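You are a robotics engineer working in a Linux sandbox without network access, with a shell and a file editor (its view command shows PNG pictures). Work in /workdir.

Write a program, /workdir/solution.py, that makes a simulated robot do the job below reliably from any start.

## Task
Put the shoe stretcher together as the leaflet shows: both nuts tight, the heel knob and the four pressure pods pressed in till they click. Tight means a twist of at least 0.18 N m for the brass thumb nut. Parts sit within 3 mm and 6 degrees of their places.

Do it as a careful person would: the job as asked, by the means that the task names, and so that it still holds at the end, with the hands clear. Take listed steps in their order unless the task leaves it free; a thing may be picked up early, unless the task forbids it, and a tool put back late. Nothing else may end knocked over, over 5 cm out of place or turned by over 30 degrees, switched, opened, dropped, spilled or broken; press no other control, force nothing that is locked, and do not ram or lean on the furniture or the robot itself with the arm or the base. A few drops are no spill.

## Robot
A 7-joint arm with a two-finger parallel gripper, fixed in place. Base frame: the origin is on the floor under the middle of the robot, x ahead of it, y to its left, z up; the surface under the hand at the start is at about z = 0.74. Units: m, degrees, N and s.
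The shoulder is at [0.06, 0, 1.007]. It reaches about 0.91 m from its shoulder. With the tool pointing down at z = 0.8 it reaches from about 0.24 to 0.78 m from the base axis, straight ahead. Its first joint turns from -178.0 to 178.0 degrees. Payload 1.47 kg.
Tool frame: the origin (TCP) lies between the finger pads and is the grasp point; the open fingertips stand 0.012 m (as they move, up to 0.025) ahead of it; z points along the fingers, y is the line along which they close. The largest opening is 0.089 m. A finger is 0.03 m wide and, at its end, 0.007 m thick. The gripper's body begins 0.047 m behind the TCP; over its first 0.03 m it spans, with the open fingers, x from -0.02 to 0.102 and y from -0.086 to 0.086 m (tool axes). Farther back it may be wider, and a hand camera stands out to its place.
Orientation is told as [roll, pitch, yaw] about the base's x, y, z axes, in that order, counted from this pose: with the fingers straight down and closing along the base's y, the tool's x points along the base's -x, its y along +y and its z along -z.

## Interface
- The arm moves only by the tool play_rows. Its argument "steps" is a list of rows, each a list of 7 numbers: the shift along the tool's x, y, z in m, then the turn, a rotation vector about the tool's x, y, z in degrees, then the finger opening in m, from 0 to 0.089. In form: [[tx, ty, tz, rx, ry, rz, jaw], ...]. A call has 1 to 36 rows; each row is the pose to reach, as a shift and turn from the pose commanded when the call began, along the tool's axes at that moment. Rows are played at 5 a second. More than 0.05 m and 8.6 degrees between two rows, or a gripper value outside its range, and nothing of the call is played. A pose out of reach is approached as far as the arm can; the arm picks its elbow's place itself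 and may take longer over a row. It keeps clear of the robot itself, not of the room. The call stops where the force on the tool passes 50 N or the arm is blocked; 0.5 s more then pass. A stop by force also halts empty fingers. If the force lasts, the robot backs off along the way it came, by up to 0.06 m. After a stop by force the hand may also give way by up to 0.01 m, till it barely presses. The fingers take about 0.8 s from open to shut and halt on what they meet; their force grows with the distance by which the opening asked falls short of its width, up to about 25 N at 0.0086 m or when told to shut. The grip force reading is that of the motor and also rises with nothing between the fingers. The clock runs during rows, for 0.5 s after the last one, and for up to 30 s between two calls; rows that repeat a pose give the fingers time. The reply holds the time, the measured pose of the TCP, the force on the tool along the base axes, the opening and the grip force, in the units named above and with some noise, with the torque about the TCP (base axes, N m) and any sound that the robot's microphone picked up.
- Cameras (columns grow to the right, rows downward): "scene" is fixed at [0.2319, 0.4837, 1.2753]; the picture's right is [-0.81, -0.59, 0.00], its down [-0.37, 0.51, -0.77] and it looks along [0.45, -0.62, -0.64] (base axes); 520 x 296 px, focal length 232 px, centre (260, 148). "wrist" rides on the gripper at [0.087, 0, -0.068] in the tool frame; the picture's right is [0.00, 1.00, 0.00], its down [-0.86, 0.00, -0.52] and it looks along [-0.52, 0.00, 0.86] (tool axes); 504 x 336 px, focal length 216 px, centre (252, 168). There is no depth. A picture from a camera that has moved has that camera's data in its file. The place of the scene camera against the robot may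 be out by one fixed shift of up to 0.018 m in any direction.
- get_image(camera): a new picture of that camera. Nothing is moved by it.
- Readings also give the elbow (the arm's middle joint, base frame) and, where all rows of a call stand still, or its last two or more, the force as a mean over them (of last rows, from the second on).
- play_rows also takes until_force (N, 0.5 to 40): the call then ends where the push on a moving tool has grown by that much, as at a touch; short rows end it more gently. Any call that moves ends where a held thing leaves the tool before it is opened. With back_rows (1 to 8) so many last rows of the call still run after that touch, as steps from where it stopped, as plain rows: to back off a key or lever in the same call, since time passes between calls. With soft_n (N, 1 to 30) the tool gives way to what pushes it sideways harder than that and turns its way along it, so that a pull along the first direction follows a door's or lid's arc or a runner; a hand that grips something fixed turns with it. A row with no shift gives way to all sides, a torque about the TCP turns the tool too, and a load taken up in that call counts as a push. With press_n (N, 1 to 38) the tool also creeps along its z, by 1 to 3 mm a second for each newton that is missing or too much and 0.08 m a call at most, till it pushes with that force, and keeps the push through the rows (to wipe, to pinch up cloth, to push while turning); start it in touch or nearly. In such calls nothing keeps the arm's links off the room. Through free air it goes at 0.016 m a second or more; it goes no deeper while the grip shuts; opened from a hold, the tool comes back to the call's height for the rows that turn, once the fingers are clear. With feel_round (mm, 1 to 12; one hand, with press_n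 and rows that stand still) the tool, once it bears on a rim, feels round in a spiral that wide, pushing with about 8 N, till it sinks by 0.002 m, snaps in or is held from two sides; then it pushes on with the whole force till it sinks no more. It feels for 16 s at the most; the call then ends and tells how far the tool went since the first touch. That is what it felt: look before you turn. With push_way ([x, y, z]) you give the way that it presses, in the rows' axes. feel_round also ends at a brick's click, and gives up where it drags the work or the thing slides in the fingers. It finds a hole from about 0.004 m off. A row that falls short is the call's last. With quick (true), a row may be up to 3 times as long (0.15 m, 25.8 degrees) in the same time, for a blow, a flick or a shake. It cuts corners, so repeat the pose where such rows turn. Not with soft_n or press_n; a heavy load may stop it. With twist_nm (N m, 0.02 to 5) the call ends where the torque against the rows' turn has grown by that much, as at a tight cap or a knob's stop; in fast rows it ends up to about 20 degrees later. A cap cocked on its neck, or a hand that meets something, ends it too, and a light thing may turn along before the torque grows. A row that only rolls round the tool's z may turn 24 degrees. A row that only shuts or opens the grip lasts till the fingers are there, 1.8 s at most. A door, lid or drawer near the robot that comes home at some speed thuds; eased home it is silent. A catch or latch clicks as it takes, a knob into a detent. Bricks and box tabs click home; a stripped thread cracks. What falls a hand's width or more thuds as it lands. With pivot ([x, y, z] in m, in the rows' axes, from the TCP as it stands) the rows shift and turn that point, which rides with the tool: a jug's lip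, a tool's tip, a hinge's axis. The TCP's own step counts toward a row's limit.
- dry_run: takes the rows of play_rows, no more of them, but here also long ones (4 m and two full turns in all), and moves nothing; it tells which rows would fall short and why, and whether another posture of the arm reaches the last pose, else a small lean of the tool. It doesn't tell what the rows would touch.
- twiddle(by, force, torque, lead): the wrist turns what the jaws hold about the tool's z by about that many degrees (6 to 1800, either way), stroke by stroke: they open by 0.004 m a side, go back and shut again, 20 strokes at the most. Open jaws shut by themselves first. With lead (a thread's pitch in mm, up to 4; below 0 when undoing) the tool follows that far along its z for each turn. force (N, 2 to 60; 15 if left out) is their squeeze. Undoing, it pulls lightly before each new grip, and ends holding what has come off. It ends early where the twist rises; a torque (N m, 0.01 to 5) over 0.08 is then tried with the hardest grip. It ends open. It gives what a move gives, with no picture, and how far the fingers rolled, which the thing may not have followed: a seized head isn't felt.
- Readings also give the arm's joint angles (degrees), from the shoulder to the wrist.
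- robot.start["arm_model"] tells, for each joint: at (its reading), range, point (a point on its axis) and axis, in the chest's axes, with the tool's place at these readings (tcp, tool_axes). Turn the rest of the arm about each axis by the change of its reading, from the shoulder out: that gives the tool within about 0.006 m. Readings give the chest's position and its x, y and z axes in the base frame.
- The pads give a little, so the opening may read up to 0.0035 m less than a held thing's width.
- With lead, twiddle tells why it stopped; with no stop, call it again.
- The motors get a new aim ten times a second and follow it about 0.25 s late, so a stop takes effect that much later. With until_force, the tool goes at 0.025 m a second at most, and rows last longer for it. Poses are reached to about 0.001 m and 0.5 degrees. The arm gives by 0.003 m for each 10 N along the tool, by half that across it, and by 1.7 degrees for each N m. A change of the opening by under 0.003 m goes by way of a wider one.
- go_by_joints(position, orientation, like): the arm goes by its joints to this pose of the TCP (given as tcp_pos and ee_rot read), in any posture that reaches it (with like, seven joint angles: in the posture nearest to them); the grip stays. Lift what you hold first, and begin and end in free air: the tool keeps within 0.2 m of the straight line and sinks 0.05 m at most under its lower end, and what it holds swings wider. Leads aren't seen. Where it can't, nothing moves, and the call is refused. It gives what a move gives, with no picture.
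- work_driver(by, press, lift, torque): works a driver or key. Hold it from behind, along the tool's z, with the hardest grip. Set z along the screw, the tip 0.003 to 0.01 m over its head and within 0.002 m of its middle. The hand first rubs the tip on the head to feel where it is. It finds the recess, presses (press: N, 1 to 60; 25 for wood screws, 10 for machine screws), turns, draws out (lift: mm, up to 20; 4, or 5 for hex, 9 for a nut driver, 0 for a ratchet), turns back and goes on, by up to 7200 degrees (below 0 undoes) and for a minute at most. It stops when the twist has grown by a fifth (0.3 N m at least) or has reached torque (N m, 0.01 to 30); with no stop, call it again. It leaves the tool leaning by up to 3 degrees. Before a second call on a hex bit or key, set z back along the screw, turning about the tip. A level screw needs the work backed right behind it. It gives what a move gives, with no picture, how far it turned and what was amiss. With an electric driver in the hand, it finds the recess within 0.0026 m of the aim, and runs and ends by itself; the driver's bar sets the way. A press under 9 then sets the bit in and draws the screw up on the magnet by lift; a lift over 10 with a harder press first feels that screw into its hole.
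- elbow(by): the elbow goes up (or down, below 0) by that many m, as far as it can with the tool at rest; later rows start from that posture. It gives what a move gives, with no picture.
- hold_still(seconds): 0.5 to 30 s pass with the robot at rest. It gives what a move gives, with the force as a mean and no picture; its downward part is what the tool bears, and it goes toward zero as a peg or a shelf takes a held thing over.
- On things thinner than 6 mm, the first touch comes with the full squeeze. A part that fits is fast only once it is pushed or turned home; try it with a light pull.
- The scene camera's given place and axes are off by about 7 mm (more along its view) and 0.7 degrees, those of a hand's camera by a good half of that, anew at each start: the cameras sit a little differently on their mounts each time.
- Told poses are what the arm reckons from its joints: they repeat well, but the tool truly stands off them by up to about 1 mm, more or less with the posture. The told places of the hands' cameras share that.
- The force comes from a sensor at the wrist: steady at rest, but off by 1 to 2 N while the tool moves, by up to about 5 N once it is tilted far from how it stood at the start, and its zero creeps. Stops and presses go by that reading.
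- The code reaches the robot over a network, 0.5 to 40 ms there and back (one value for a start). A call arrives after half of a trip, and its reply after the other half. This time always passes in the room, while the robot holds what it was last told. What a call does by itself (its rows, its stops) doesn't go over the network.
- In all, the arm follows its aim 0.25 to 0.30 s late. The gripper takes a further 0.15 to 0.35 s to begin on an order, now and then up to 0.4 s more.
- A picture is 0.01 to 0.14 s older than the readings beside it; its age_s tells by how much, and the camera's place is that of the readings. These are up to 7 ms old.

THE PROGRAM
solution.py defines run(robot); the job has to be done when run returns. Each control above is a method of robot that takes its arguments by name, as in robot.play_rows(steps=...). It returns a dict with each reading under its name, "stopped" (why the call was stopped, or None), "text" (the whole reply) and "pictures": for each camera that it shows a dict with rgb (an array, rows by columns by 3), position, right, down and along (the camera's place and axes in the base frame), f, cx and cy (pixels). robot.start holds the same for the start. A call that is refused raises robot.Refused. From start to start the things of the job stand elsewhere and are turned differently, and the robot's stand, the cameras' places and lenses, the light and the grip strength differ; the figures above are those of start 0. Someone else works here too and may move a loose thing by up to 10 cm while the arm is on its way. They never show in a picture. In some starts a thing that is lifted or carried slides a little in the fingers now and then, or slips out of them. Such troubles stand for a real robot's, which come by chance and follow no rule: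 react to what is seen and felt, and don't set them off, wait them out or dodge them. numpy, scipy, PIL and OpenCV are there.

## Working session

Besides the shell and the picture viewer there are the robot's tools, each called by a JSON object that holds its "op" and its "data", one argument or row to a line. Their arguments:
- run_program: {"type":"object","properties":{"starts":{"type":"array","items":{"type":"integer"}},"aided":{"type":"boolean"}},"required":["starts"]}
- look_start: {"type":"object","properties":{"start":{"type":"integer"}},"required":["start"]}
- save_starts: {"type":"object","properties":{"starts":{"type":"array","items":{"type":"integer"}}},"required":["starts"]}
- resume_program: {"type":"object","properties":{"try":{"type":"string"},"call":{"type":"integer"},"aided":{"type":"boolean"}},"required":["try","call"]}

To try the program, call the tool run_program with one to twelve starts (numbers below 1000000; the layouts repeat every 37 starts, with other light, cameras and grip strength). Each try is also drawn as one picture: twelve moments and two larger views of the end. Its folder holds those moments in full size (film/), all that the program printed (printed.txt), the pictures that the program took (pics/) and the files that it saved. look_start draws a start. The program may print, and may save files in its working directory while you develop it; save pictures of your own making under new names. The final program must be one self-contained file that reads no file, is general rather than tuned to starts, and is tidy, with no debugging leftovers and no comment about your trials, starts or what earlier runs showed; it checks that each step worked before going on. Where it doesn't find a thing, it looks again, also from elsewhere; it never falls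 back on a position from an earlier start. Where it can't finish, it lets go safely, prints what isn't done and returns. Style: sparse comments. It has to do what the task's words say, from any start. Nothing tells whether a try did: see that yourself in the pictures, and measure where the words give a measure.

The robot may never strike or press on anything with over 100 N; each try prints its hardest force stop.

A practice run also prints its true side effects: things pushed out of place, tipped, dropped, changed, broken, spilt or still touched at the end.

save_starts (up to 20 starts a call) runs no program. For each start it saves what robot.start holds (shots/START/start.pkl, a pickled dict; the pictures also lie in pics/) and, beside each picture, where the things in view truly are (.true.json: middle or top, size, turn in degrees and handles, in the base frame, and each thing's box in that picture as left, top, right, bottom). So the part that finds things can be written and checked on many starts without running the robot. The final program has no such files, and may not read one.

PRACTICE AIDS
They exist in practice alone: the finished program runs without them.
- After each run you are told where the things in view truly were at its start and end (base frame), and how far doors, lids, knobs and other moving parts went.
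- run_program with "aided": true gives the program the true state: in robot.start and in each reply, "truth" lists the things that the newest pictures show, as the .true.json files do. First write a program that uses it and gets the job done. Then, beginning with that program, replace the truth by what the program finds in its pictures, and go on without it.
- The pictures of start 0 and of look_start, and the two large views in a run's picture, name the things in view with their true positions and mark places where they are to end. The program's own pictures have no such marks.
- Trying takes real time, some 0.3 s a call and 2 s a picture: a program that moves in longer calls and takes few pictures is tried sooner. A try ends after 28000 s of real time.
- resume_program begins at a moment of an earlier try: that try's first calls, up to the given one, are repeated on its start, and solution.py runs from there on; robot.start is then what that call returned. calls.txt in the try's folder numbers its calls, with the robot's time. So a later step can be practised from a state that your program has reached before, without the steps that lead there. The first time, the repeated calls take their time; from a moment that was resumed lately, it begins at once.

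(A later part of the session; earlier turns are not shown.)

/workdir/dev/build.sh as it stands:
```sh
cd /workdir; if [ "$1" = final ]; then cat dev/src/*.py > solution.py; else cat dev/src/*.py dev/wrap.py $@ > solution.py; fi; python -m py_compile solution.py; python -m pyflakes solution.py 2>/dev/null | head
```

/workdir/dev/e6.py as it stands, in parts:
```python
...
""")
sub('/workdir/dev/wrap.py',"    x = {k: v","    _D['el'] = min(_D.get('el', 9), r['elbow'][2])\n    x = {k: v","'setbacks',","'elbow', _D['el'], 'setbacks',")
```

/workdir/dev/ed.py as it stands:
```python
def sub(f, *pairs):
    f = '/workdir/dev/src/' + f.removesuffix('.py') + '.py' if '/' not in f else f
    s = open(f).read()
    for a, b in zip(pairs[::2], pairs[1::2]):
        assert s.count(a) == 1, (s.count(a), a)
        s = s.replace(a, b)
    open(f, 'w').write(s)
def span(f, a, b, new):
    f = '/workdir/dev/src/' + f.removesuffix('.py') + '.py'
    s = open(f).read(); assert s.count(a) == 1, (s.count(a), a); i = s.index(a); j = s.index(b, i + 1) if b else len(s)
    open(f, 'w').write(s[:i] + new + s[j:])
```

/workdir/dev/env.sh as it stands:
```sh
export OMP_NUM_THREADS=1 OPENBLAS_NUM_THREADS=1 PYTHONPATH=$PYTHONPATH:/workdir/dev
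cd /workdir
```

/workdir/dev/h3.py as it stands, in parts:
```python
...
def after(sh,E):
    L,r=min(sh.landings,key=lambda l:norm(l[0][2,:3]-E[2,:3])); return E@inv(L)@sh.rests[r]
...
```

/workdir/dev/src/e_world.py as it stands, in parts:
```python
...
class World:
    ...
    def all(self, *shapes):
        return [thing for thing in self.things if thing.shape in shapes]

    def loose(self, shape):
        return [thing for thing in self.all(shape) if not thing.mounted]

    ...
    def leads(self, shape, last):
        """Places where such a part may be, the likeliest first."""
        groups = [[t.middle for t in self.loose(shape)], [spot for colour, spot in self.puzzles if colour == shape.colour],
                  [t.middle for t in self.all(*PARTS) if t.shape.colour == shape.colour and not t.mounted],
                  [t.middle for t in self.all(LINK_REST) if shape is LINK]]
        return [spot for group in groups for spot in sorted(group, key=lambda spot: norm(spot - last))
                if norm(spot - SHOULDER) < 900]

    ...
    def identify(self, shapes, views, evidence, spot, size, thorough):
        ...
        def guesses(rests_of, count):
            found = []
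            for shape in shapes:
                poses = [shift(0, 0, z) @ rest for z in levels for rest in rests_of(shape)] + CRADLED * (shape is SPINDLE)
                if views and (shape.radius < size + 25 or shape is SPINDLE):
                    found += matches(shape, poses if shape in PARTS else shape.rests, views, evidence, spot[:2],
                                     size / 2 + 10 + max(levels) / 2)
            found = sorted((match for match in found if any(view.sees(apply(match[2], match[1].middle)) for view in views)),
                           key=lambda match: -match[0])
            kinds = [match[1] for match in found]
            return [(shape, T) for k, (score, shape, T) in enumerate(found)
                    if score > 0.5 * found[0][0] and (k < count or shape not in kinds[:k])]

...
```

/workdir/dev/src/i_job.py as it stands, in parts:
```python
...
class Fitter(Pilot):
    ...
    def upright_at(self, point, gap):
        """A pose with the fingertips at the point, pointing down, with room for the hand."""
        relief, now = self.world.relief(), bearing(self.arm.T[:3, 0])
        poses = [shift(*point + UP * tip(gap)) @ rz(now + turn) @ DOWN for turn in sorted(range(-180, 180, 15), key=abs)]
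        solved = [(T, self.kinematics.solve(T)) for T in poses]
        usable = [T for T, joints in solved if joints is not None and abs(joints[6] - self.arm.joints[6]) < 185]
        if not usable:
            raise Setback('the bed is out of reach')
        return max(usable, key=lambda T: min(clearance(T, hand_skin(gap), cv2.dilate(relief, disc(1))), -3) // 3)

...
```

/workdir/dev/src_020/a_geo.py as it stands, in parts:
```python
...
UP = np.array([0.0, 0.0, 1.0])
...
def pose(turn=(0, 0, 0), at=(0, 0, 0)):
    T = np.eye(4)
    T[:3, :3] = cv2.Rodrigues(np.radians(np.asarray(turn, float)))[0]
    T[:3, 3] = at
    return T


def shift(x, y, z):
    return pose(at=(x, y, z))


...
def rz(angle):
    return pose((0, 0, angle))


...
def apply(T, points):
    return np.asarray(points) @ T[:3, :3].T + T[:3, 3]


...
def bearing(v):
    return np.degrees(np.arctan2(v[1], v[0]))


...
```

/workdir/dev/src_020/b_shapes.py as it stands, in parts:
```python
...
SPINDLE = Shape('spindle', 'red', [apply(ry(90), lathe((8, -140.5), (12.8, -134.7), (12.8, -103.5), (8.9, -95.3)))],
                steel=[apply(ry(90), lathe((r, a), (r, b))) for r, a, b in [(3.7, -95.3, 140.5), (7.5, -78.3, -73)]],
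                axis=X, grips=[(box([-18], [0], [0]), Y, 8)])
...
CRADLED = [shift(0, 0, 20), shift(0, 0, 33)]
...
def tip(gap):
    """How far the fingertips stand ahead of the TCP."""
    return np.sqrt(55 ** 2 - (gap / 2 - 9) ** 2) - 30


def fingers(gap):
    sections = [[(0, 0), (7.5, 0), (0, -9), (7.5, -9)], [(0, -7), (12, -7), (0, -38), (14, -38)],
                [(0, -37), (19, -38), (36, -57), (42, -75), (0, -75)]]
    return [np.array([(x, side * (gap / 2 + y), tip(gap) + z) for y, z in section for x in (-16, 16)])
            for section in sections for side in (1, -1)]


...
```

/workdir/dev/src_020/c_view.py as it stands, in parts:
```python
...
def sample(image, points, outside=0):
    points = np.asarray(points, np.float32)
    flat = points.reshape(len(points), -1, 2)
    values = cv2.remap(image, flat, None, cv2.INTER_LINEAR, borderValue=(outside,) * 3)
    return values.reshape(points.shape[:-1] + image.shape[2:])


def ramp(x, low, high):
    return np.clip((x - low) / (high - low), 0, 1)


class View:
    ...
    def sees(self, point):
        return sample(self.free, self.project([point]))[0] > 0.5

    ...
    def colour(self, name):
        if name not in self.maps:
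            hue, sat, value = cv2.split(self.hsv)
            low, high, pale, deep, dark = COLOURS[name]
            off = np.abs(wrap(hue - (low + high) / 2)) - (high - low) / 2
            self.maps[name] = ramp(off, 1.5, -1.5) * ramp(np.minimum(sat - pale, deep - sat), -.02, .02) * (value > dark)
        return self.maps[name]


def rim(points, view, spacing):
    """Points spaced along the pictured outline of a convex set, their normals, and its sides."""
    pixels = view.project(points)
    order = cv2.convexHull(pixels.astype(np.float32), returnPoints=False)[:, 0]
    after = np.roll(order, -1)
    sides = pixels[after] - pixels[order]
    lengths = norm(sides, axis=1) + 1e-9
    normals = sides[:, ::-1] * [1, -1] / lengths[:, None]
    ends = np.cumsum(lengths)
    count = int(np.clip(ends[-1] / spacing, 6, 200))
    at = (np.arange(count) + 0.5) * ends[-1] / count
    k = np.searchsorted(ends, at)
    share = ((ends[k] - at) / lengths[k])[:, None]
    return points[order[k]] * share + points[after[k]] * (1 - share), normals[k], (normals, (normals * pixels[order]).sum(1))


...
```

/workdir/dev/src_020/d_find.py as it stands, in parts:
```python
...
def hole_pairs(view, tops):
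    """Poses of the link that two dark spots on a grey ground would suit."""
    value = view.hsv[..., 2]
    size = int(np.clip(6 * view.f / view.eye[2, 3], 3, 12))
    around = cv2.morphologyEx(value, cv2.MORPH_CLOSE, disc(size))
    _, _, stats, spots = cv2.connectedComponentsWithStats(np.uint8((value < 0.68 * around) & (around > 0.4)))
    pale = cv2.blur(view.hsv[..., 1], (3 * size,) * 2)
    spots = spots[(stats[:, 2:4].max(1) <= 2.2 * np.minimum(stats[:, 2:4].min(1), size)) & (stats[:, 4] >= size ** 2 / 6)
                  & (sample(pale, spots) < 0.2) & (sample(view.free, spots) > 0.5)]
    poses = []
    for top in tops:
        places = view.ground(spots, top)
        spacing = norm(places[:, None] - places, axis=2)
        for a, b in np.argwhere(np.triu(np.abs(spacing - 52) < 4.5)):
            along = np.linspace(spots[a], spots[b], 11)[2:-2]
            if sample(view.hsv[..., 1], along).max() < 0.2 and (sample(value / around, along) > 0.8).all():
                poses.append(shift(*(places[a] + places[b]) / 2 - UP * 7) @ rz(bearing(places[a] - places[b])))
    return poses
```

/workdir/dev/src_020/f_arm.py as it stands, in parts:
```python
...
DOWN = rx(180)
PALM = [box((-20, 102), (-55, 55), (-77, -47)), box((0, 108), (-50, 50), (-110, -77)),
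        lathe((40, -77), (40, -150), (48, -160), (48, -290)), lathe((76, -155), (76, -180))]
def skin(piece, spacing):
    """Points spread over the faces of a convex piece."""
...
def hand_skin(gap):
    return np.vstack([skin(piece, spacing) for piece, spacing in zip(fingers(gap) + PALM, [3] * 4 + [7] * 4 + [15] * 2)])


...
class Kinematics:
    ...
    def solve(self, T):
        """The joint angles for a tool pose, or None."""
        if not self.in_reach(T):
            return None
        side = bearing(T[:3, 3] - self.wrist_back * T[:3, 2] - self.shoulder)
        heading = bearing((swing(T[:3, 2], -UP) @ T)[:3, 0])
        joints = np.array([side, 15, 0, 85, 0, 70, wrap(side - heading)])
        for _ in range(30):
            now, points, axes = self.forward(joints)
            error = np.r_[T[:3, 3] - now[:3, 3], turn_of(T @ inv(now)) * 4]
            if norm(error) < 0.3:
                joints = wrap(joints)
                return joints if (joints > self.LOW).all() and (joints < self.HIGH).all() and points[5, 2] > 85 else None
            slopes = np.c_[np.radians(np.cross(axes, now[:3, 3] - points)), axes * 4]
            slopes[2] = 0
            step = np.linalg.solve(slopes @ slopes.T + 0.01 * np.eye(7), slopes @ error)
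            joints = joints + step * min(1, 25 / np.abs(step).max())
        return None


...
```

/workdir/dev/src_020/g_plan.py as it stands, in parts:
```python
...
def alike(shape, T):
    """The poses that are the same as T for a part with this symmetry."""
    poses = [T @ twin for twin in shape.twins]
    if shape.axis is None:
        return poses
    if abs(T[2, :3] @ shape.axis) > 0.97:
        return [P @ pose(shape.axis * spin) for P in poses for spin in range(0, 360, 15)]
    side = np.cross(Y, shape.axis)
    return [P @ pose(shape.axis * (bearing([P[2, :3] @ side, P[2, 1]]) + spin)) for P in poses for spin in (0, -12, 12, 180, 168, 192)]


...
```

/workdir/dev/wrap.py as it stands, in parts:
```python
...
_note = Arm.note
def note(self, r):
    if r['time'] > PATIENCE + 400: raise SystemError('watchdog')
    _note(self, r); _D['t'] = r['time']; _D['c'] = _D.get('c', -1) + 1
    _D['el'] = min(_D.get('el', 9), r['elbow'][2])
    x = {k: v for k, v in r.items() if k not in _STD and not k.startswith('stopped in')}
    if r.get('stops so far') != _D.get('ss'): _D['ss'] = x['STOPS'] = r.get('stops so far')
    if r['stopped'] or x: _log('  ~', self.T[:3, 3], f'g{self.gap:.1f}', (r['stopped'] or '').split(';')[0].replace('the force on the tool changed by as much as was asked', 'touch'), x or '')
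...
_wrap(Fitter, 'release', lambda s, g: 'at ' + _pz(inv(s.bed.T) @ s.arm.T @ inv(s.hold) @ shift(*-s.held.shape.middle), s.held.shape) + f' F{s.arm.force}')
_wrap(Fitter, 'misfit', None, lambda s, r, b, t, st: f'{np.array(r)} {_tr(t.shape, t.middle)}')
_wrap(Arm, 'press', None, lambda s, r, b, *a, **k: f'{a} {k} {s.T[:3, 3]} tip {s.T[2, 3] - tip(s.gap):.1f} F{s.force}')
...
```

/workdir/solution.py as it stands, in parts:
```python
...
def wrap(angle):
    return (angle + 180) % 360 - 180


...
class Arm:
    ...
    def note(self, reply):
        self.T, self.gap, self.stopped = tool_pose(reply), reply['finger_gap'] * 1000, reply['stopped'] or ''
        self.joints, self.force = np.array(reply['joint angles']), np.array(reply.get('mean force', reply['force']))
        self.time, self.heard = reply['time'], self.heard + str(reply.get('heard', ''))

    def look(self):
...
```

{"op": "run_program", "data": {
  "starts": [20,21,22,23,24,25,26,88,89],
  "aided": false
}}

```text
start 20: the program ran to its end; ended at 1142 s after 500 calls; force stops 0; side effects: none; picture: runs/021_start20/film.png
truly, at the start (base frame, m): stretcher bed middle [0.397, 0.311, 0.776], turned 140.0 degrees; brass wedge middle [0.348, 0.677, 0.753], turned 85.0 degrees; screw spindle middle [0.428, 0.452, 0.76], turned -50.0 degrees; heel block middle [-0.003, 0.592, 0.762], turned -31.0 degrees; hinge link middle [0.661, 0.163, 0.754], turned -69.0 degrees; left toe block middle [0.212, 0.605, 0.758], turned -35.0 degrees; right toe block middle [0.151, 0.451, 0.758], turned -50.0 degrees; brass thumb nut middle [0.74, 0.26, 0.745], turned -83.0 degrees; blue pressure pod middle [0.405, 0.131, 0.75], turned -116.0 degrees; orange pressure pod middle [0.658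, 0.303, 0.75], turned 44.0 degrees; brass thumb nut middle [0.686, 0.006, 0.745], turned -142.0 degrees; blue pressure pod middle [0.699, 0.222, 0.75], turned -46.0 degrees; orange pressure pod middle [0.328, 0.202, 0.75], turned 68.0 degrees; heel knob middle [0.622, 0.339, 0.751], turned -138.0 degrees; spindle rest middle [0.426, 0.454, 0.752], turned -50.0 degrees
truly, at the end (base frame, m): stretcher bed middle [0.397, 0.311, 0.776], turned 140.0 degrees; brass wedge middle [0.339, 0.359, 0.768], turned 140.0 degrees; screw spindle middle [0.445, 0.271, 0.773], turned 140.0 degrees; heel block middle [0.475, 0.246, 0.777], turned 140.0 degrees; hinge link middle [0.378, 0.326, 0.794], turned -40.0 degrees; left toe block middle [0.316, 0.341, 0.773], turned 140.0 degrees; right toe block middle [0.352, 0.386, 0.773], turned 140.0 degrees; brass thumb nut middle [0.362, 0.306, 0.803], turned -97.0 degrees; blue pressure pod middle [0.329, 0.334, 0.794], turned -127.0 degrees; orange pressure pod middle [0.329, 0.394, 0.794], turned 25.0 degrees; brass thumb nut middle [0.395, 0.346, 0.803], turned -151.0 degrees; blue pressure pod middle [0.362, 0.374, 0.794], turned -85.0 degrees; orange pressure pod middle [0.304, 0.364, 0.794], turned 116.0 degrees; heel knob middle [0.474, 0.247, 0.804], turned -143.0 degrees; spindle rest middle [0.426, 0.454, 0.752], turned -50.0 degrees; leaflet middle [0.692, 0.632, 0.873], turned -61.0 degrees
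un
    if not fitter.sits(number):
           ~~~~~~~~~~~^^^^^^^^
  File "solution.py", line 1764, in g
    try: r = f(self, *a, **k)
             ~^^^^^^^^^^^^^^^
  File "solution.py", line 1587, in sits
    if max(self.misfit(thing, step, if_hidden=0)) < 3:
           ~~~~~~~~~~~^^^^^^^^^^^^^^^^^^^^^^^^^^
  File "solution.py", line 1769, in g
    if after: _log(name, '->', after(self, r, b, *a, **k), f'[{_tm.process_time() - t:.1f}s]' * (_tm.process_time() - t > 4))
                               ~~~~~^^^^^^^^^^^^^^^^^^^^^
TypeError: <lambda>() got an unexpected keyword argument 'if_hidden'

time 1141.5 pics 135 elbow 1.0639 setbacks 1

start 21: the program ran to its end; ended at 1102 s after 533 calls; force stops 0; side effects: none; picture: runs/021_start21/film.png
truly, at the start (base frame, m): stretcher bed middle [0.414, 0.039, 0.776], turned -81.0 degrees; brass wedge middle [0.6, 0.393, 0.753], turned -142.0 degrees; screw spindle middle [0.543, 0.037, 0.76], turned -87.0 degrees; heel block middle [0.568, 0.264, 0.762], turned -20.0 degrees; hinge link middle [0.5, -0.338, 0.754], turned -64.0 degrees; left toe block middle [0.449, 0.336, 0.758], turned -105.0 degrees; right toe block middle [0.333, 0.301, 0.758], turned -117.0 degrees; brass thumb nut middle [0.327, -0.465, 0.745], turned 78.0 degrees; blue pressure pod middle [0.321, -0.164, 0.75], turned 24.0 degrees; orange pressure pod middle [0.415, -0.426, 0.748], turned 20.0 degrees; brass thumb nut middle [0.489, -0.191, 0.745], turned 113.0 degrees; blue pressure pod middle [0.389, -0.182, 0.75], turned -4.0 degrees; heel knob middle [0.299, -0.209, 0.751], turned -27.0 degrees; pod rack middle [0.357, -0.318, 0.747], turned -70.0 degrees; spindle rest middle [0.542, 0.041, 0.752], turned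 -87.0 degrees; link rest middle [0.5, -0.338, 0.745], turned -64.0 degrees
truly, at the end (base frame, m): stretcher bed middle [0.414, 0.039, 0.776], turned -81.0 degrees; brass wedge middle [0.426, -0.035, 0.768], turned -81.0 degrees; screw spindle middle [0.403, 0.101, 0.773], turned -80.0 degrees; heel block middle [0.397, 0.14, 0.777], turned -81.0 degrees; hinge link middle [0.417, 0.015, 0.794], turned -80.0 degrees; left toe block middle [0.456, -0.038, 0.773], turned -81.0 degrees; right toe block middle [0.398, -0.048, 0.773], turned -81.0 degrees; brass thumb nut middle [0.392, 0.011, 0.803], turned 70.0 degrees; blue pressure pod middle [0.399, -0.033, 0.794], turned 16.0 degrees; orange pressure pod middle [0.411, -0.069, 0.794], turned 55.0 degrees; brass thumb nut middle [0.443, 0.02, 0.803], turned 107.0 degrees; blue pressure pod middle [0.45, -0.024, 0.794], turned -32.0 degrees; orange pressure pod middle [0.451, -0.063, 0.794], turned -116.0 degrees; heel knob middle [0.398, 0.138, 0.804], turned -24.0 degrees; spindle rest middle [0.543, 0.041, 0.752], turned -87.0 degrees; pod rack middle [0.357, -0.318, 0.747], turned -70.0 degrees
un
    if not fitter.sits(number):
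           ~~~~~~~~~~~^^^^^^^^
  File "solution.py", line 1764, in g
    try: r = f(self, *a, **k)
             ~^^^^^^^^^^^^^^^
  File "solution.py", line 1587, in sits
    if max(self.misfit(thing, step, if_hidden=0)) < 3:
           ~~~~~~~~~~~^^^^^^^^^^^^^^^^^^^^^^^^^^
  File "solution.py", line 1769, in g
    if after: _log(name, '->', after(self, r, b, *a, **k), f'[{_tm.process_time() - t:.1f}s]' * (_tm.process_time() - t > 4))
                               ~~~~~^^^^^^^^^^^^^^^^^^^^^
TypeError: <lambda>() got an unexpected keyword argument 'if_hidden'

time 1102.1 pics 147 elbow 1.0691 setbacks 2

start 22: the program ran to its end; ended at 1284 s after 576 calls; force stops 0; side effects: none; picture: runs/021_start22/film.png
truly, at the start (base frame, m): stretcher bed middle [0.437, 0.406, 0.776], turned -44.0 degrees; brass wedge middle [0.361, 0.638, 0.753], turned 132.0 degrees; screw spindle middle [0.539, 0.454, 0.76], turned -45.0 degrees; heel block middle [0.151, 0.767, 0.762], turned 24.0 degrees; hinge link middle [0.65, 0.189, 0.754], turned -79.0 degrees; left toe block middle [0.193, 0.627, 0.758], turned -25.0 degrees; right toe block middle [0.114, 0.521, 0.758], turned -20.0 degrees; brass thumb nut middle [0.748, 0.203, 0.745], turned -1.0 degrees; blue pressure pod middle [0.602, 0.491, 0.75], turned -176.0 degrees; brass thumb nut middle [0.532, 0.037, 0.745], turned -168.0 degrees; blue pressure pod middle [0.651, 0.287, 0.75], turned -14.0 degrees; orange pressure pod middle [0.382, 0.209, 0.75], turned -80.0 degrees; heel knob middle [0.764, 0.273, 0.751], turned 86.0 degrees
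truly, at the end (base frame, m): stretcher bed middle [0.437, 0.406, 0.776], turned -44.0 degrees; brass wedge middle [0.492, 0.353, 0.768], turned -44.0 degrees; screw spindle middle [0.393, 0.449, 0.773], turned -44.0 degrees; heel block middle [0.364, 0.477, 0.777], turned -44.0 degrees; hinge link middle [0.455, 0.389, 0.794], turned -45.0 degrees; left toe block middle [0.517, 0.369, 0.773], turned -44.0 degrees; right toe block middle [0.477, 0.328, 0.773], turned -44.0 degrees; brass thumb nut middle [0.473, 0.408, 0.803], turned -14.0 degrees; blue pressure pod middle [0.505, 0.377, 0.794], turned -133.0 degrees; orange pressure pod middle [0.528, 0.346, 0.794], turned -169.0 degrees; brass thumb nut middle [0.436, 0.37, 0.803], turned -152.0 degrees; blue pressure pod middle [0.468, 0.34, 0.794], turned -58.0 degrees; orange pressure pod middle [0.5, 0.318, 0.794], turned -111.0 degrees; heel knob middle [0.366, 0.476, 0.804], turned 99.0 degrees; spindle rest middle [0.536, 0.456, 0.752], turned -45.0 degrees; link rest middle [0.651, 0.188, 0.745], turned -79.0 degrees
un
    if not fitter.sits(number):
           ~~~~~~~~~~~^^^^^^^^
  File "solution.py", line 1764, in g
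    try: r = f(self, *a, **k)
             ~^^^^^^^^^^^^^^^
  File "solution.py", line 1587, in sits
    if max(self.misfit(thing, step, if_hidden=0)) < 3:
           ~~~~~~~~~~~^^^^^^^^^^^^^^^^^^^^^^^^^^
  File "solution.py", line 1769, in g
    if after: _log(name, '->', after(self, r, b, *a, **k), f'[{_tm.process_time() - t:.1f}s]' * (_tm.process_time() - t > 4))
                               ~~~~~^^^^^^^^^^^^^^^^^^^^^
TypeError: <lambda>() got an unexpected keyword argument 'if_hidden'

time 1284.4 pics 161 elbow 1.018 setbacks 1

start 23: the program ran to its end; ended at 296 s after 182 calls; force stops 0; side effects: none; picture: runs/021_start23/film.png
truly, at the start (base frame, m): stretcher bed middle [0.395, -0.004, 0.776], turned -82.0 degrees; brass wedge middle [0.694, 0.233, 0.753], turned 101.0 degrees; screw spindle middle [0.589, -0.006, 0.76], turned -75.0 degrees; heel block middle [0.557, 0.253, 0.762], turned -136.0 degrees; hinge link middle [0.457, -0.251, 0.754], turned -102.0 degrees; left toe block middle [0.44, 0.293, 0.758], turned -104.0 degrees; right toe block middle [0.304, 0.261, 0.758], turned -67.0 degrees; brass thumb nut middle [0.501, -0.385, 0.745], turned 135.0 degrees; blue pressure pod middle [0.333, -0.261, 0.75], turned 53.0 degrees; orange pressure pod middle [0.415, -0.331, 0.75], turned 102.0 degrees; brass thumb nut middle [0.277, -0.236, 0.745], turned -179.0 degrees; blue pressure pod middle [0.251, -0.372, 0.75], turned 140.0 degrees; orange pressure pod middle [0.491, -0.435, 0.75], turned -5.0 degrees; heel knob middle [0.613, -0.449, 0.751], turned -28.0 degrees; link rest middle [0.457, -0.251, 0.745], turned -102.0 degrees; spindle rest middle [0.588, -0.003, 0.752], turned -75.0 degrees
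truly, at the end (base frame, m): stretcher bed middle [0.395, -0.004, 0.776], turned -82.0 degrees; brass wedge middle [0.405, -0.077, 0.768], turned -82.0 degrees; screw spindle middle [0.386, 0.057, 0.773], turned -82.0 degrees; heel block middle [0.379, 0.097, 0.777], turned -81.0 degrees; hinge link middle [0.457, -0.251, 0.754], turned -102.0 degrees; left toe block middle [0.436, -0.08, 0.773], turned -81.0 degrees; right toe block middle [0.378, -0.09, 0.773], turned -82.0 degrees; brass thumb nut middle [0.501, -0.385, 0.745], turned 135.0 degrees; blue pressure pod middle [0.333, -0.261, 0.75], turned 53.0 degrees; orange pressure pod middle [0.415, -0.331, 0.75], turned 102.0 degrees; brass thumb nut middle [0.277, -0.236, 0.745], turned -179.0 degrees; blue pressure pod middle [0.251, -0.372, 0.75], turned 140.0 degrees; orange pressure pod middle [0.491, -0.435, 0.75], turned -5.0 degrees; heel knob middle [0.613, -0.449, 0.751], turned -28.0 degrees; spindle rest middle [0.589, -0.003, 0.752], turned -75.0 degrees
f.sits(number):
                                ~~~~~~~~~^^^^^^^^
  File "solution.py", line 1764, in g
    try: r = f(self, *a, **k)
             ~^^^^^^^^^^^^^^^
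  File "solution.py", line 1587, in sits
    if max(self.misfit(thing, step, if_hidden=0)) < 3:
           ~~~~~~~~~~~^^^^^^^^^^^^^^^^^^^^^^^^^^
  File "solution.py", line 1769, in g
    if after: _log(name, '->', after(self, r, b, *a, **k), f'[{_tm.process_time() - t:.1f}s]' * (_tm.process_time() - t > 4))
                               ~~~~~^^^^^^^^^^^^^^^^^^^^^
TypeError: <lambda>() got an unexpected keyword argument 'if_hidden'

time 295.9 pics 56 elbow 1.092 setbacks 1

start 24: the program ran to its end; ended at 413 s after 266 calls; force stops 0; side effects: none; picture: runs/021_start24/film.png
truly, at the start (base frame, m): stretcher bed middle [0.435, 0.097, 0.776], turned -81.0 degrees; brass wedge middle [0.574, 0.246, 0.753], turned 133.0 degrees; screw spindle middle [0.554, 0.037, 0.76], turned -90.0 degrees; heel block middle [0.608, 0.38, 0.762], turned -25.0 degrees; hinge link middle [0.479, -0.13, 0.754], turned -110.0 degrees; left toe block middle [0.493, 0.386, 0.758], turned -115.0 degrees; right toe block middle [0.312, 0.409, 0.758], turned -80.0 degrees; brass thumb nut middle [0.526, -0.357, 0.745], turned -98.0 degrees; blue pressure pod middle [0.478, -0.236, 0.75], turned 114.0 degrees; orange pressure pod middle [0.466, -0.32, 0.75], turned 162.0 degrees; brass thumb nut middle [0.648, 0.03, 0.745], turned 101.0 degrees; blue pressure pod middle [0.407, -0.147, 0.75], turned 36.0 degrees; orange pressure pod middle [0.342, -0.157, 0.75], turned 129.0 degrees; heel knob middle [0.302, -0.09, 0.751], turned -3.0 degrees; link rest middle [0.479, -0.13, 0.745], turned -110.0 degrees; pod rack middle [0.333, -0.25, 0.747], turned -90.0 degrees
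truly, at the end (base frame, m): stretcher bed middle [0.435, 0.097, 0.776], turned -81.0 degrees; brass wedge middle [0.447, 0.023, 0.768], turned -81.0 degrees; screw spindle middle [0.426, 0.158, 0.773], turned -81.0 degrees; heel block middle [0.42, 0.198, 0.777], turned -82.0 degrees; hinge link middle [0.438, 0.073, 0.795], turned -81.0 degrees; left toe block middle [0.476, 0.02, 0.773], turned -82.0 degrees; right toe block middle [0.42, 0.011, 0.773], turned -81.0 degrees; brass thumb nut middle [0.627, 0.036, 0.745], turned 108.0 degrees; blue pressure pod middle [0.407, -0.147, 0.75], turned 36.0 degrees; orange pressure pod middle [0.342, -0.157, 0.75], turned 129.0 degrees; heel knob middle [0.302, -0.09, 0.751], turned -3.0 degrees; spindle rest middle [0.553, 0.04, 0.752], turned -90.0 degrees; link rest middle [0.479, -0.13, 0.745], turned -110.0 degrees; leaflet middle [0.798, 0.111, 0.873], turned -87.0 degrees; pod rack middle [0.333, -0.25, 0.747], turned -90.0 degrees
f.sits(number):
                                ~~~~~~~~~^^^^^^^^
  File "solution.py", line 1764, in g
    try: r = f(self, *a, **k)
             ~^^^^^^^^^^^^^^^
  File "solution.py", line 1587, in sits
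    if max(self.misfit(thing, step, if_hidden=0)) < 3:
           ~~~~~~~~~~~^^^^^^^^^^^^^^^^^^^^^^^^^^
  File "solution.py", line 1769, in g
    if after: _log(name, '->', after(self, r, b, *a, **k), f'[{_tm.process_time() - t:.1f}s]' * (_tm.process_time() - t > 4))
                               ~~~~~^^^^^^^^^^^^^^^^^^^^^
TypeError: <lambda>() got an unexpected keyword argument 'if_hidden'

time 412.7 pics 82 elbow 1.1099 setbacks 2

start 25: the program ran to its end; ended at 1097 s after 537 calls; force stops 0; side effects: none; picture: runs/021_start25/film.png
truly, at the start (base frame, m): stretcher bed middle [0.497, -0.083, 0.776], turned -91.0 degrees; brass wedge middle [0.692, 0.098, 0.753], turned 162.0 degrees; screw spindle middle [0.607, 0.0, 0.76], turned -95.0 degrees; heel block middle [0.621, 0.282, 0.762], turned -29.0 degrees; hinge link middle [0.505, -0.381, 0.754], turned -107.0 degrees; left toe block middle [0.473, 0.321, 0.758], turned -71.0 degrees; right toe block middle [0.368, 0.158, 0.758], turned -93.0 degrees; brass thumb nut middle [0.683, -0.215, 0.745], turned 76.0 degrees; orange pressure pod middle [0.353, 0.021, 0.75], turned -170.0 degrees; brass thumb nut middle [0.299, -0.155, 0.745], turned -108.0 degrees; blue pressure pod middle [0.37, -0.193, 0.75], turned 174.0 degrees; orange pressure pod middle [0.574, -0.441, 0.75], turned 52.0 degrees; spindle rest middle [0.606, 0.004, 0.752], turned -95.0 degrees
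truly, at the end (base frame, m): stretcher bed middle [0.497, -0.083, 0.776], turned -91.0 degrees; brass wedge middle [0.496, -0.157, 0.768], turned -91.0 degrees; screw spindle middle [0.498, -0.022, 0.773], turned -91.0 degrees; heel block middle [0.499, 0.019, 0.777], turned -90.0 degrees; hinge link middle [0.497, -0.107, 0.794], turned -90.0 degrees; left toe block middle [0.525, -0.166, 0.773], turned -91.0 degrees; right toe block middle [0.468, -0.165, 0.773], turned -91.0 degrees; brass thumb nut middle [0.523, -0.107, 0.803], turned 56.0 degrees; blue pressure pod middle [0.471, -0.15, 0.794], turned -179.0 degrees; orange pressure pod middle [0.477, -0.188, 0.794], turned 153.0 degrees; brass thumb nut middle [0.471, -0.107, 0.803], turned -118.0 degrees; blue pressure pod middle [0.522, -0.151, 0.794], turned 146.0 degrees; orange pressure pod middle [0.515, -0.189, 0.794], turned 36.0 degrees; heel knob middle [0.499, 0.017, 0.804], turned -148.0 degrees; spindle rest middle [0.606, 0.004, 0.752], turned -95.0 degrees; link rest middle [0.505, -0.381, 0.745], turned -107.0 degrees
un
    if not fitter.sits(number):
           ~~~~~~~~~~~^^^^^^^^
  File "solution.py", line 1764, in g
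    try: r = f(self, *a, **k)
             ~^^^^^^^^^^^^^^^
  File "solution.py", line 1587, in sits
    if max(self.misfit(thing, step, if_hidden=0)) < 3:
           ~~~~~~~~~~~^^^^^^^^^^^^^^^^^^^^^^^^^^
  File "solution.py", line 1769, in g
    if after: _log(name, '->', after(self, r, b, *a, **k), f'[{_tm.process_time() - t:.1f}s]' * (_tm.process_time() - t > 4))
                               ~~~~~^^^^^^^^^^^^^^^^^^^^^
TypeError: <lambda>() got an unexpected keyword argument 'if_hidden'

time 1096.7 pics 153 elbow 1.0607 setbacks 2

start 26: the program ran to its end; ended at 1188 s after 505 calls; force stops 0; side effects: none; picture: runs/021_start26/film.png
truly, at the start (base frame, m): stretcher bed middle [0.424, 0.343, 0.776], turned -48.0 degrees; brass wedge middle [0.22, 0.276, 0.753], turned 137.0 degrees; screw spindle middle [0.572, 0.355, 0.76], turned -40.0 degrees; heel block middle [0.273, 0.643, 0.762], turned 68.0 degrees; hinge link middle [0.77, 0.213, 0.754], turned -79.0 degrees; left toe block middle [0.192, 0.538, 0.758], turned -55.0 degrees; right toe block middle [0.144, 0.457, 0.758], turned -37.0 degrees; brass thumb nut middle [0.717, 0.117, 0.745], turned 71.0 degrees; blue pressure pod middle [0.613, 0.17, 0.75], turned -75.0 degrees; brass thumb nut middle [0.627, 0.419, 0.745], turned -84.0 degrees; blue pressure pod middle [0.672, 0.078, 0.75], turned 57.0 degrees; orange pressure pod middle [0.311, 0.218, 0.75], turned 33.0 degrees
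truly, at the end (base frame, m): stretcher bed middle [0.424, 0.343, 0.776], turned -48.0 degrees; brass wedge middle [0.473, 0.287, 0.768], turned -49.0 degrees; screw spindle middle [0.383, 0.389, 0.773], turned -48.0 degrees; heel block middle [0.356, 0.42, 0.777], turned -49.0 degrees; hinge link middle [0.44, 0.325, 0.794], turned -48.0 degrees; left toe block middle [0.5, 0.301, 0.773], turned -48.0 degrees; right toe block middle [0.457, 0.262, 0.773], turned -48.0 degrees; brass thumb nut middle [0.42, 0.308, 0.803], turned 59.0 degrees; blue pressure pod middle [0.488, 0.31, 0.794], turned -112.0 degrees; orange pressure pod middle [0.509, 0.277, 0.794], turned 97.0 degrees; brass thumb nut middle [0.459, 0.342, 0.803], turned -87.0 degrees; blue pressure pod middle [0.45, 0.275, 0.794], turned 27.0 degrees; orange pressure pod middle [0.48, 0.251, 0.794], turned -3.0 degrees; heel knob middle [0.357, 0.418, 0.804], turned 109.0 degrees; spindle rest middle [0.569, 0.357, 0.752], turned -40.0 degrees; leaflet middle [0.705, 0.611, 0.873], turned -37.0 degrees
un
    if not fitter.sits(number):
           ~~~~~~~~~~~^^^^^^^^
  File "solution.py", line 1764, in g
    try: r = f(self, *a, **k)
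             ~^^^^^^^^^^^^^^^
  File "solution.py", line 1587, in sits
    if max(self.misfit(thing, step, if_hidden=0)) < 3:
           ~~~~~~~~~~~^^^^^^^^^^^^^^^^^^^^^^^^^^
  File "solution.py", line 1769, in g
    if after: _log(name, '->', after(self, r, b, *a, **k), f'[{_tm.process_time() - t:.1f}s]' * (_tm.process_time() - t > 4))
                               ~~~~~^^^^^^^^^^^^^^^^^^^^^
TypeError: <lambda>() got an unexpected keyword argument 'if_hidden'

time 1188.4 pics 136 elbow 1.0861 setbacks 1

start 88: the program ran to its end; ended at 401 s after 232 calls; force stops 0; side effects: none; picture: runs/021_start88/film.png
truly, at the start (base frame, m): stretcher bed middle [0.379, -0.046, 0.776], turned -66.0 degrees; brass wedge middle [0.581, 0.324, 0.753], turned -52.0 degrees; screw spindle middle [0.543, -0.094, 0.76], turned -90.0 degrees; heel block middle [0.247, 0.239, 0.762], turned -8.0 degrees; hinge link middle [0.504, -0.456, 0.754], turned -118.0 degrees; left toe block middle [0.429, 0.246, 0.758], turned -68.0 degrees; right toe block middle [0.328, 0.265, 0.758], turned -99.0 degrees; brass thumb nut middle [0.567, -0.273, 0.745], turned 14.0 degrees; blue pressure pod middle [0.34, -0.289, 0.75], turned -7.0 degrees; orange pressure pod middle [0.481, -0.251, 0.75], turned -170.0 degrees; blue pressure pod middle [0.429, -0.4, 0.75], turned 42.0 degrees; orange pressure pod middle [0.604, -0.337, 0.75], turned -57.0 degrees; spindle rest middle [0.542, -0.091, 0.752], turned -90.0 degrees; pod rack middle [0.333, -0.4, 0.747], turned -90.0 degrees; leaflet middle [0.799, -0.033, 0.873], turned -95.0 degrees; link rest middle [0.504, -0.456, 0.745], turned -118.0 degrees
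truly, at the end (base frame, m): stretcher bed middle [0.379, -0.046, 0.776], turned -66.0 degrees; brass wedge middle [0.411, -0.113, 0.768], turned -66.0 degrees; screw spindle middle [0.354, 0.011, 0.773], turned -65.0 degrees; heel block middle [0.337, 0.048, 0.777], turned -66.0 degrees; left toe block middle [0.44, -0.11, 0.773], turned -66.0 degrees; right toe block middle [0.387, -0.133, 0.773], turned -66.0 degrees; blue pressure pod middle [0.34, -0.289, 0.75], turned -7.0 degrees; spindle rest middle [0.545, -0.091, 0.752], turned -89.0 degrees; leaflet middle [0.799, -0.033, 0.873], turned -95.0 degrees; pod rack middle [0.333, -0.4, 0.747], turned -90.0 degrees
f.sits(number):
                                ~~~~~~~~~^^^^^^^^
  File "solution.py", line 1764, in g
    try: r = f(self, *a, **k)
             ~^^^^^^^^^^^^^^^
  File "solution.py", line 1587, in sits
    if max(self.misfit(thing, step, if_hidden=0)) < 3:
           ~~~~~~~~~~~^^^^^^^^^^^^^^^^^^^^^^^^^^
  File "solution.py", line 1769, in g
    if after: _log(name, '->', after(self, r, b, *a, **k), f'[{_tm.process_time() - t:.1f}s]' * (_tm.process_time() - t > 4))
                               ~~~~~^^^^^^^^^^^^^^^^^^^^^
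TypeError: <lambda>() got an unexpected keyword argument 'if_hidden'

time 401.2 pics 74 elbow 1.1351 setbacks 2

start 89: the program ran to its end; ended at 273 s after 156 calls; force stops 0; side effects: none; picture: runs/021_start89/film.png
truly, at the start (base frame, m): stretcher bed middle [0.49, -0.048, 0.776], turned -90.0 degrees; brass wedge middle [0.377, 0.051, 0.753], turned 41.0 degrees; screw spindle middle [0.597, -0.048, 0.76], turned -91.0 degrees; heel block middle [0.683, 0.067, 0.762], turned -54.0 degrees; hinge link middle [0.552, -0.365, 0.754], turned -90.0 degrees; left toe block middle [0.61, 0.192, 0.758], turned -85.0 degrees; right toe block middle [0.469, 0.24, 0.758], turned -76.0 degrees; brass thumb nut middle [0.356, -0.129, 0.745], turned -7.0 degrees; blue pressure pod middle [0.613, -0.237, 0.75], turned 74.0 degrees; orange pressure pod middle [0.336, -0.255, 0.75], turned 46.0 degrees; brass thumb nut middle [0.388, -0.204, 0.745], turned -84.0 degrees; blue pressure pod middle [0.571, -0.281, 0.75], turned 176.0 degrees; orange pressure pod middle [0.519, -0.244, 0.75], turned 68.0 degrees; heel knob middle [0.681, -0.246, 0.751], turned -101.0 degrees; pod rack middle [0.383, -0.35, 0.747], turned -90.0 degrees; link rest middle [0.552, -0.365, 0.745], turned -90.0 degrees
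truly, at the end (base frame, m): stretcher bed middle [0.49, -0.048, 0.776], turned -90.0 degrees; brass wedge middle [0.49, -0.123, 0.768], turned -91.0 degrees; screw spindle middle [0.49, 0.013, 0.773], turned -90.0 degrees; heel block middle [0.489, 0.054, 0.777], turned -90.0 degrees; hinge link middle [0.552, -0.365, 0.754], turned -90.0 degrees; left toe block middle [0.519, -0.13, 0.773], turned -89.0 degrees; right toe block middle [0.469, 0.24, 0.758], turned -76.0 degrees; brass thumb nut middle [0.356, -0.129, 0.745], turned -7.0 degrees; orange pressure pod middle [0.336, -0.255, 0.75], turned 46.0 degrees; brass thumb nut middle [0.388, -0.204, 0.745], turned -84.0 degrees; blue pressure pod middle [0.571, -0.281, 0.75], turned 176.0 degrees; orange pressure pod middle [0.519, -0.244, 0.75], turned 68.0 degrees; heel knob middle [0.681, -0.246, 0.751], turned -101.0 degrees; spindle rest middle [0.598, -0.045, 0.752], turned -90.0 degrees
f.sits(number):
                                ~~~~~~~~~^^^^^^^^
  File "solution.py", line 1764, in g
    try: r = f(self, *a, **k)
             ~^^^^^^^^^^^^^^^
  File "solution.py", line 1587, in sits
    if max(self.misfit(thing, step, if_hidden=0)) < 3:
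           ~~~~~~~~~~~^^^^^^^^^^^^^^^^^^^^^^^^^^
  File "solution.py", line 1769, in g
    if after: _log(name, '->', after(self, r, b, *a, **k), f'[{_tm.process_time() - t:.1f}s]' * (_tm.process_time() - t > 4))
                               ~~~~~^^^^^^^^^^^^^^^^^^^^^
TypeError: <lambda>() got an unexpected keyword argument 'if_hidden'

time 272.9 pics 48 elbow 1.139 setbacks 1
```

```bash
cd /workdir; . dev/env.sh; sed -i "s/lambda s, r, b, t, st: f'{np.array(r)}/lambda s, r, b, t, st, **k: f'{np.array(r)}/" dev/wrap.py; grep -c 't, st, \*\*k' dev/wrap.py; for s in 20 21 22 23 24 25 26 88 89; do echo "$s snaps $(grep -c snap runs/021_start$s/log.txt) torque $(grep -c 'torque asked' runs/021_start$s/log.txt) $(grep '!!' runs/021_start$s/log.txt | grep -v TypeError | sed 's/  */ /g' | cut -c1-100)"; done; grep -B8 -A8 'slipped' runs/021_start88/log.txt | sed 's/  */ /g' | cut -c1-200; grep -B3 -A8 'slipped' runs/021_start24/log.txt | sed 's/  */ /g' | cut -c1-200
```

```text
1
20 snaps 5 torque 2 
21 snaps 5 torque 2  167.7 c100 #34 !! pick Setback the fingers did not close on it
22 snaps 5 torque 2 
23 snaps 0 torque 0 
24 snaps 0 torque 0  232.9 c134 #42 !! pick Setback the fingers did not close on it
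25 snaps 5 torque 2  861.4 c370 #106 !! pick Setback it is no longer where it was
26 snaps 5 torque 2 
88 snaps 0 torque 0  304.3 c163 #50 !! pick Setback the fingers met something
89 snaps 0 torque 0 
```

```bash
cd /workdir; grep -B4 -A7 'did not close' runs/021_start21/log.txt | sed 's/  */ /g' | cut -c1-200; echo; grep -B4 -A7 'did not close' runs/021_start24/log.txt | sed 's/  */ /g' | cut -c1-200; echo; grep -B5 -A22 'met some' runs/021_start88/log.txt | sed 's/  */ /g' | cut -c1-200; grep 'thumb nut' runs/021_start24/log.txt | cut -c1-700 | head -3
```

```text
 143.6 c86 #30 bring ======== heel block
 150.4 c92 #33 inspect -> [568. 265. 22.] 170 heel block [568. 265. 22.] t0 q0.81 
 150.4 c92 #33 find -> [567.8 264.8 22.5] yaw -19.6 tilt 0.0 q0.81 
 150.4 c92 #33 plan -> w54 (0, 0)>(0, 0) at [-8.4 -0. 5.5] g67,67 SEAT 
 167.7 c100 #34 !! pick Setback the fingers did not close on it
 167.7 c100 #34 recover 
 173.6 c107 #37 inspect -> [568. 265. 22.] 170 heel block [644. 231. 22.] t0 q0.76 
 179.4 c113 #40 inspect -> [644. 231. 22.] 170 heel block [645. 231. 22.] t0 q0.78 
 179.4 c113 #40 find -> [644.6 230.8 22.5] yaw -13.8 tilt 0.0 q0.78 [4.6s]
 179.4 c113 #40 plan -> w54 (0, 0)>(0, 0) at [-8.4 -0. 5.5] g67,67 SEAT 
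 194.6 c122 #42 pick -> gap 53.9 off [0.5 0.1 0.4] [ 0.3 -0.1 -0.1] 
 199.3 c125 #43 measure_hold -> True q0.59 

 209.3 c120 #38 bring ======== left toe block
 214.9 c126 #41 inspect -> [493. 386. 18.] 170 left toe block [493. 386. 18.] t0 q0.84 
 214.9 c126 #41 find -> [492.9 385.5 18. ] yaw -114.7 tilt 0.0 q0.84 
 214.9 c126 #41 plan -> w40 (0, 0)>(0, 0) at [-12.5 0.5 21.9] g53,53 SEAT 
 232.9 c134 #42 !! pick Setback the fingers did not close on it
 232.9 c134 #42 recover 
 238.8 c141 #45 inspect -> [493. 386. 18.] 170 left toe block [580. 435. 18.] t0 q0.74 
 244.5 c147 #48 inspect -> [580. 435. 18.] 170 left toe block [580. 434. 18.] t0 q0.82 
 244.5 c147 #48 find -> [579.7 434.3 18. ] yaw -109.8 tilt 0.0 q0.82 [4.5s]
 244.5 c147 #48 plan -> w40 (0, 0)>(0, 0) at [-12.5 0.5 21.9] g53,53 SEAT 
 258.8 c156 #50 pick -> gap 39.1 off [0.3 0.6 0.8] [-0.2 0.1 0. ] 
 265.4 c159 #51 measure_hold -> True q0.77 

 295.9 c158 #48 ~ [266.4 242.7 101.3] g88.8 {'out of reach, approached as far as the arm can': 'row 1'}
 297.4 c160 #49 inspect -> [328. 266. 18.] 170 right toe block [328. 266. 18.] t0 q0.85 
 297.4 c160 #49 find -> [327.7 265.9 18. ] yaw -99.1 tilt 0.0 q0.85 
 297.4 c160 #49 plan -> w40 (0, 0)>(0, 0) at [-12.5 -0.5 21.9] g53,44 SEAT 
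 304.3 c163 #50 ~ [329.9 278.7 53.3] g52.7 stopped in row 11: touch 
 304.3 c163 #50 !! pick Setback the fingers met something
 304.3 c163 #50 recover 
 310.4 c170 #53 inspect -> [328. 266. 18.] 170 right toe block [379. 320. 18.] t0 q0.74 
 316.7 c176 #56 inspect -> [379. 320. 18.] 170 right toe block [379. 320. 18.] t0 q0.82 
 316.7 c176 #56 find -> [379. 320.4 18. ] yaw -103.0 tilt 0.0 q0.82 
 316.7 c176 #56 plan -> w40 (0, 0)>(0, 0) at [-12.5 -0.5 21.9] g53,44 SEAT 
 330.0 c185 #58 pick -> gap 39.3 off [-0.8 -0.4 0.3] [ 0.3 -0.1 -0. ] 
 336.9 c188 #59 measure_hold -> True q0.71 
 336.9 c188 #59 track_bed -> True [-0.4 0.1] 0.16 
 348.6 c193 #59 release at [ 23.9 -25.9 26.5] yaw -0.1 tilt 0.3 F[ 0. 0.3 -1.5]
 355.5 c199 #61 track_bed -> True [-0.1 0.1] 0.09 
 355.5 c199 #61 misfit -> [ 0.4 -0.9] 
 355.5 c199 #61 bring ======== link
 362.5 c205 #64 inspect -> [ 505. -455. 15.] 170 link [ 504. -455. 14.] t0 q0.91 
 362.5 c205 #64 find -> [ 504.1 -455.2 14.1] yaw 151.7 tilt 0.0 q0.91 
 362.5 c205 #64 plan -> w24 (5, 0)>(5, 0) at [-0. 0. 21.9] g37,37 SEAT 
 376.5 c212 #66 pick -> gap 23.9 off [ 0.6 -0.2 -0.1] [0.3 0.3 0.1] 
 379.6 c213 #66 ~ [ 492.1 -258. 64.7] g0.0 stopped in row 12: the held thing left the tool 
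 379.6 c213 #66 recover 
 380.8 c214 #66 release at [240.9 16.6 40.1] yaw -122.9 tilt 6.3 F[ 0.2 0. -0.6]
 389.8 c222 #69 inspect -> [ 494. -258. 0.] 260 thumb nut [ 567. -273. 5.] t0 q0.93; blue pod [ 430. -399. 10.] t0 q0.92; blue pod [ 341. -289. 10.] t0 q0.93; orange pod [ 604. -337. 10.] t0 q0.77; or
 396.9 c228 #72 inspect -> [ 501. -320. 4.] 170 link [ 501. -320. 4.] t0 q0.87 
 396.9 c228 #72 find -> [ 500.8 -320.3 3.5] yaw -48.3 tilt 0.0 q0.87 
  42.7 c28 #14  get_bearings -> leaflet [798. 108. 132.] t0 q0.00; spindle [553.  37.  20.] t0 q0.68; link [ 478. -130.   14.] t0 q0.84; pod rack [ 333. -250.    7.] t0 q0.88; left toe block [493. 386.  18.] t0 q0.94; right toe block [311. 408.  18.] t0 q0.90; heel block [607. 380.  22.] t0 q0.88; spindle rest [553.  41.  12.] t0 q0.73; link rest [ 477. -132.    5.] t0 q0.51; wedge [573. 246.  14.] t0 q0.82; thumb nut [648.  30.   5.] t0 q0.88; thumb nut [ 526. -357.    5.] t0 q0.82; heel knob [302. -90.  11.] t0 q0.74; blue pod [ 407. -147.   10.] t0 q0.91; blue pod [ 477. -236.   10.] t0 q0.88; orange pod [ 466. -320.   10.] t0 q0.85; orange pod [ 341. -156.   10.] t0 q0.79 PUZ [('wood', [
 372.5 c231 #69  bring ======== thumb nut
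 378.9 c237 #72    inspect -> [647.  30.   5.] 170 thumb nut [648.  30.   5.] t0 q0.86  
```

```bash
cd /workdir; . dev/env.sh; python - <<'E'
from ed import *
sub('c_view', """    return points[order[k]] * share + points[after[k]] * (1 - share), normals[k], (normals, (normals * pixels[order]).sum(1))
""".replace("    return","    return",1), """    spaced = points[order[k]] * share + points[after[k]] * (1 - share)
    return spaced, normals[k], (normals, (normals * pixels[order]).sum(1))
""",
"""            self.maps[name] = ramp(off, 1.5, -1.5) * ramp(np.minimum(sat - pale, deep - sat), -.02, .02) * (value > dark)
""", """            within = np.minimum(sat - pale, deep - sat)
            self.maps[name] = ramp(off, 1.5, -1.5) * ramp(within, -.02, .02) * (value > dark)
""")
sub('d_find', """    spots = spots[(stats[:, 2:4].max(1) <= 2.2 * np.minimum(stats[:, 2:4].min(1), size)) & (stats[:, 4] >= size ** 2 / 6)
                  & (sample(pale, spots) < 0.2) & (sample(view.free, spots) > 0.5)]
""", """    compact = (stats[:, 2:4].max(1) <= 2.2 * np.minimum(stats[:, 2:4].min(1), size)) & (stats[:, 4] >= size ** 2 / 6)
    spots = spots[compact & (sample(pale, spots) < 0.2) & (sample(view.free, spots) > 0.5)]
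""")
sub('e_world', """        groups = [[t.middle for t in self.loose(shape)], [spot for colour, spot in self.puzzles if colour == shape.colour],
""", """        groups = [[t.middle for t in self.loose(shape)],
                  [spot for colour, spot in self.puzzles if colour == shape.colour],
""",
"""                poses = [shift(0, 0, z) @ rest for z in levels for rest in rests_of(shape)] + CRADLED * (shape is SPINDLE)
""", """                poses = [shift(0, 0, z) @ rest for z in levels for rest in rests_of(shape)]
                poses += CRADLED * (shape is SPINDLE)
""",
"""            found = sorted((match for match in found if any(view.sees(apply(match[2], match[1].middle)) for view in views)),
                           key=lambda match: -match[0])
""", """            found = [match for match in found if any(view.sees(apply(match[2], match[1].middle)) for view in views)]
            found.sort(key=lambda match: -match[0])
""")
sub('f_arm', """    return np.vstack([skin(piece, spacing) for piece, spacing in zip(fingers(gap) + PALM, [3] * 4 + [7] * 4 + [15] * 2)])
""", """    spacings = [3] * 4 + [7] * 4 + [15] * 2
    return np.vstack([skin(piece, spacing) for piece, spacing in zip(fingers(gap) + PALM, spacings)])
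""",
"""                return joints if (joints > self.LOW).all() and (joints < self.HIGH).all() and points[5, 2] > 85 else None
""", """                return joints if ((joints > self.LOW) & (joints < self.HIGH)).all() and points[5, 2] > 85 else None
""")
sub('g_plan', """    side = np.cross(Y, shape.axis)
    return [P @ pose(shape.axis * (bearing([P[2, :3] @ side, P[2, 1]]) + spin)) for P in poses for spin in (0, -12, 12, 180, 168, 192)]
""", """    side, spins = np.cross(Y, shape.axis), (0, -12, 12, 180, 168, 192)
    return [P @ pose(shape.axis * (bearing([P[2, :3] @ side, P[2, 1]]) + spin)) for P in poses for spin in spins]
""")
sub('i_job', """        poses = [shift(*point + UP * tip(gap)) @ rz(now + turn) @ DOWN for turn in sorted(range(-180, 180, 15), key=abs)]
""", """        turns = sorted(range(-180, 180, 15), key=abs)
        poses = [shift(*point + UP * tip(gap)) @ rz(now + turn) @ DOWN for turn in turns]
""")
E
awk 'length>120' dev/src/*.py | wc -l; sh dev/build.sh 2>/dev/null; python - <<'E'
import ast,builtins,glob
src=''.join(open(f).read() for f in sorted(glob.glob('/workdir/dev/src/*.py')))
t=ast.parse(src)
import re,collections
names=collections.Counter(re.findall(r'[A-Za-z_]\w*',src))
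for n in ast.walk(t):
    if isinstance(n,(ast.FunctionDef,ast.ClassDef)) and names[n.name]<2: print('unused',n.name)
    if isinstance(n,ast.Name) and names[n.id]<2 and not hasattr(builtins,n.id): print('single',n.id)
    if isinstance(n,ast.alias) and names[n.asname or n.name]<2: print('import',n.name)
    if isinstance(n,ast.FunctionDef):
        st={x.id for x in ast.walk(n) if isinstance(x,ast.Name) and isinstance(x.ctx,ast.Store)}|{a.arg for a in n.args.args}
        ld={x.id for x in ast.walk(n) if isinstance(x,ast.Name) and isinstance(x.ctx,ast.Load)}
        if st-ld-{'_','self'}: print(n.name,st-ld-{'_','self'})
    if isinstance(n,ast.Attribute) and isinstance(n.ctx,ast.Store) and len(re.findall(r'\.'+n.attr+r'\b',src))<2: print('attr',n.attr)
E
```

```text
0
unused run
unused __call__
attr force
```

```bash
cd /workdir; . dev/env.sh; python - <<'E'
from ed import *
sub('f_arm', """        self.joints, self.force = np.array(reply['joint angles']), np.array(reply.get('mean force', reply['force']))
        self.time, self.heard = reply['time'], self.heard + str(reply.get('heard', ''))
""", """        self.joints, self.time = np.array(reply['joint angles']), reply['time']
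        self.heard += str(reply.get('heard', ''))
""")
sub('/workdir/dev/wrap.py', "    _note(self, r); _D['t']", "    _note(self, r); self.force = np.array(r.get('mean force', r['force'])); _D['t']")
E
sed -i 's/; python -m pyflakes.*//' dev/build.sh; sh dev/build.sh; grep -c 'force' solution.py
```

```text
22
```

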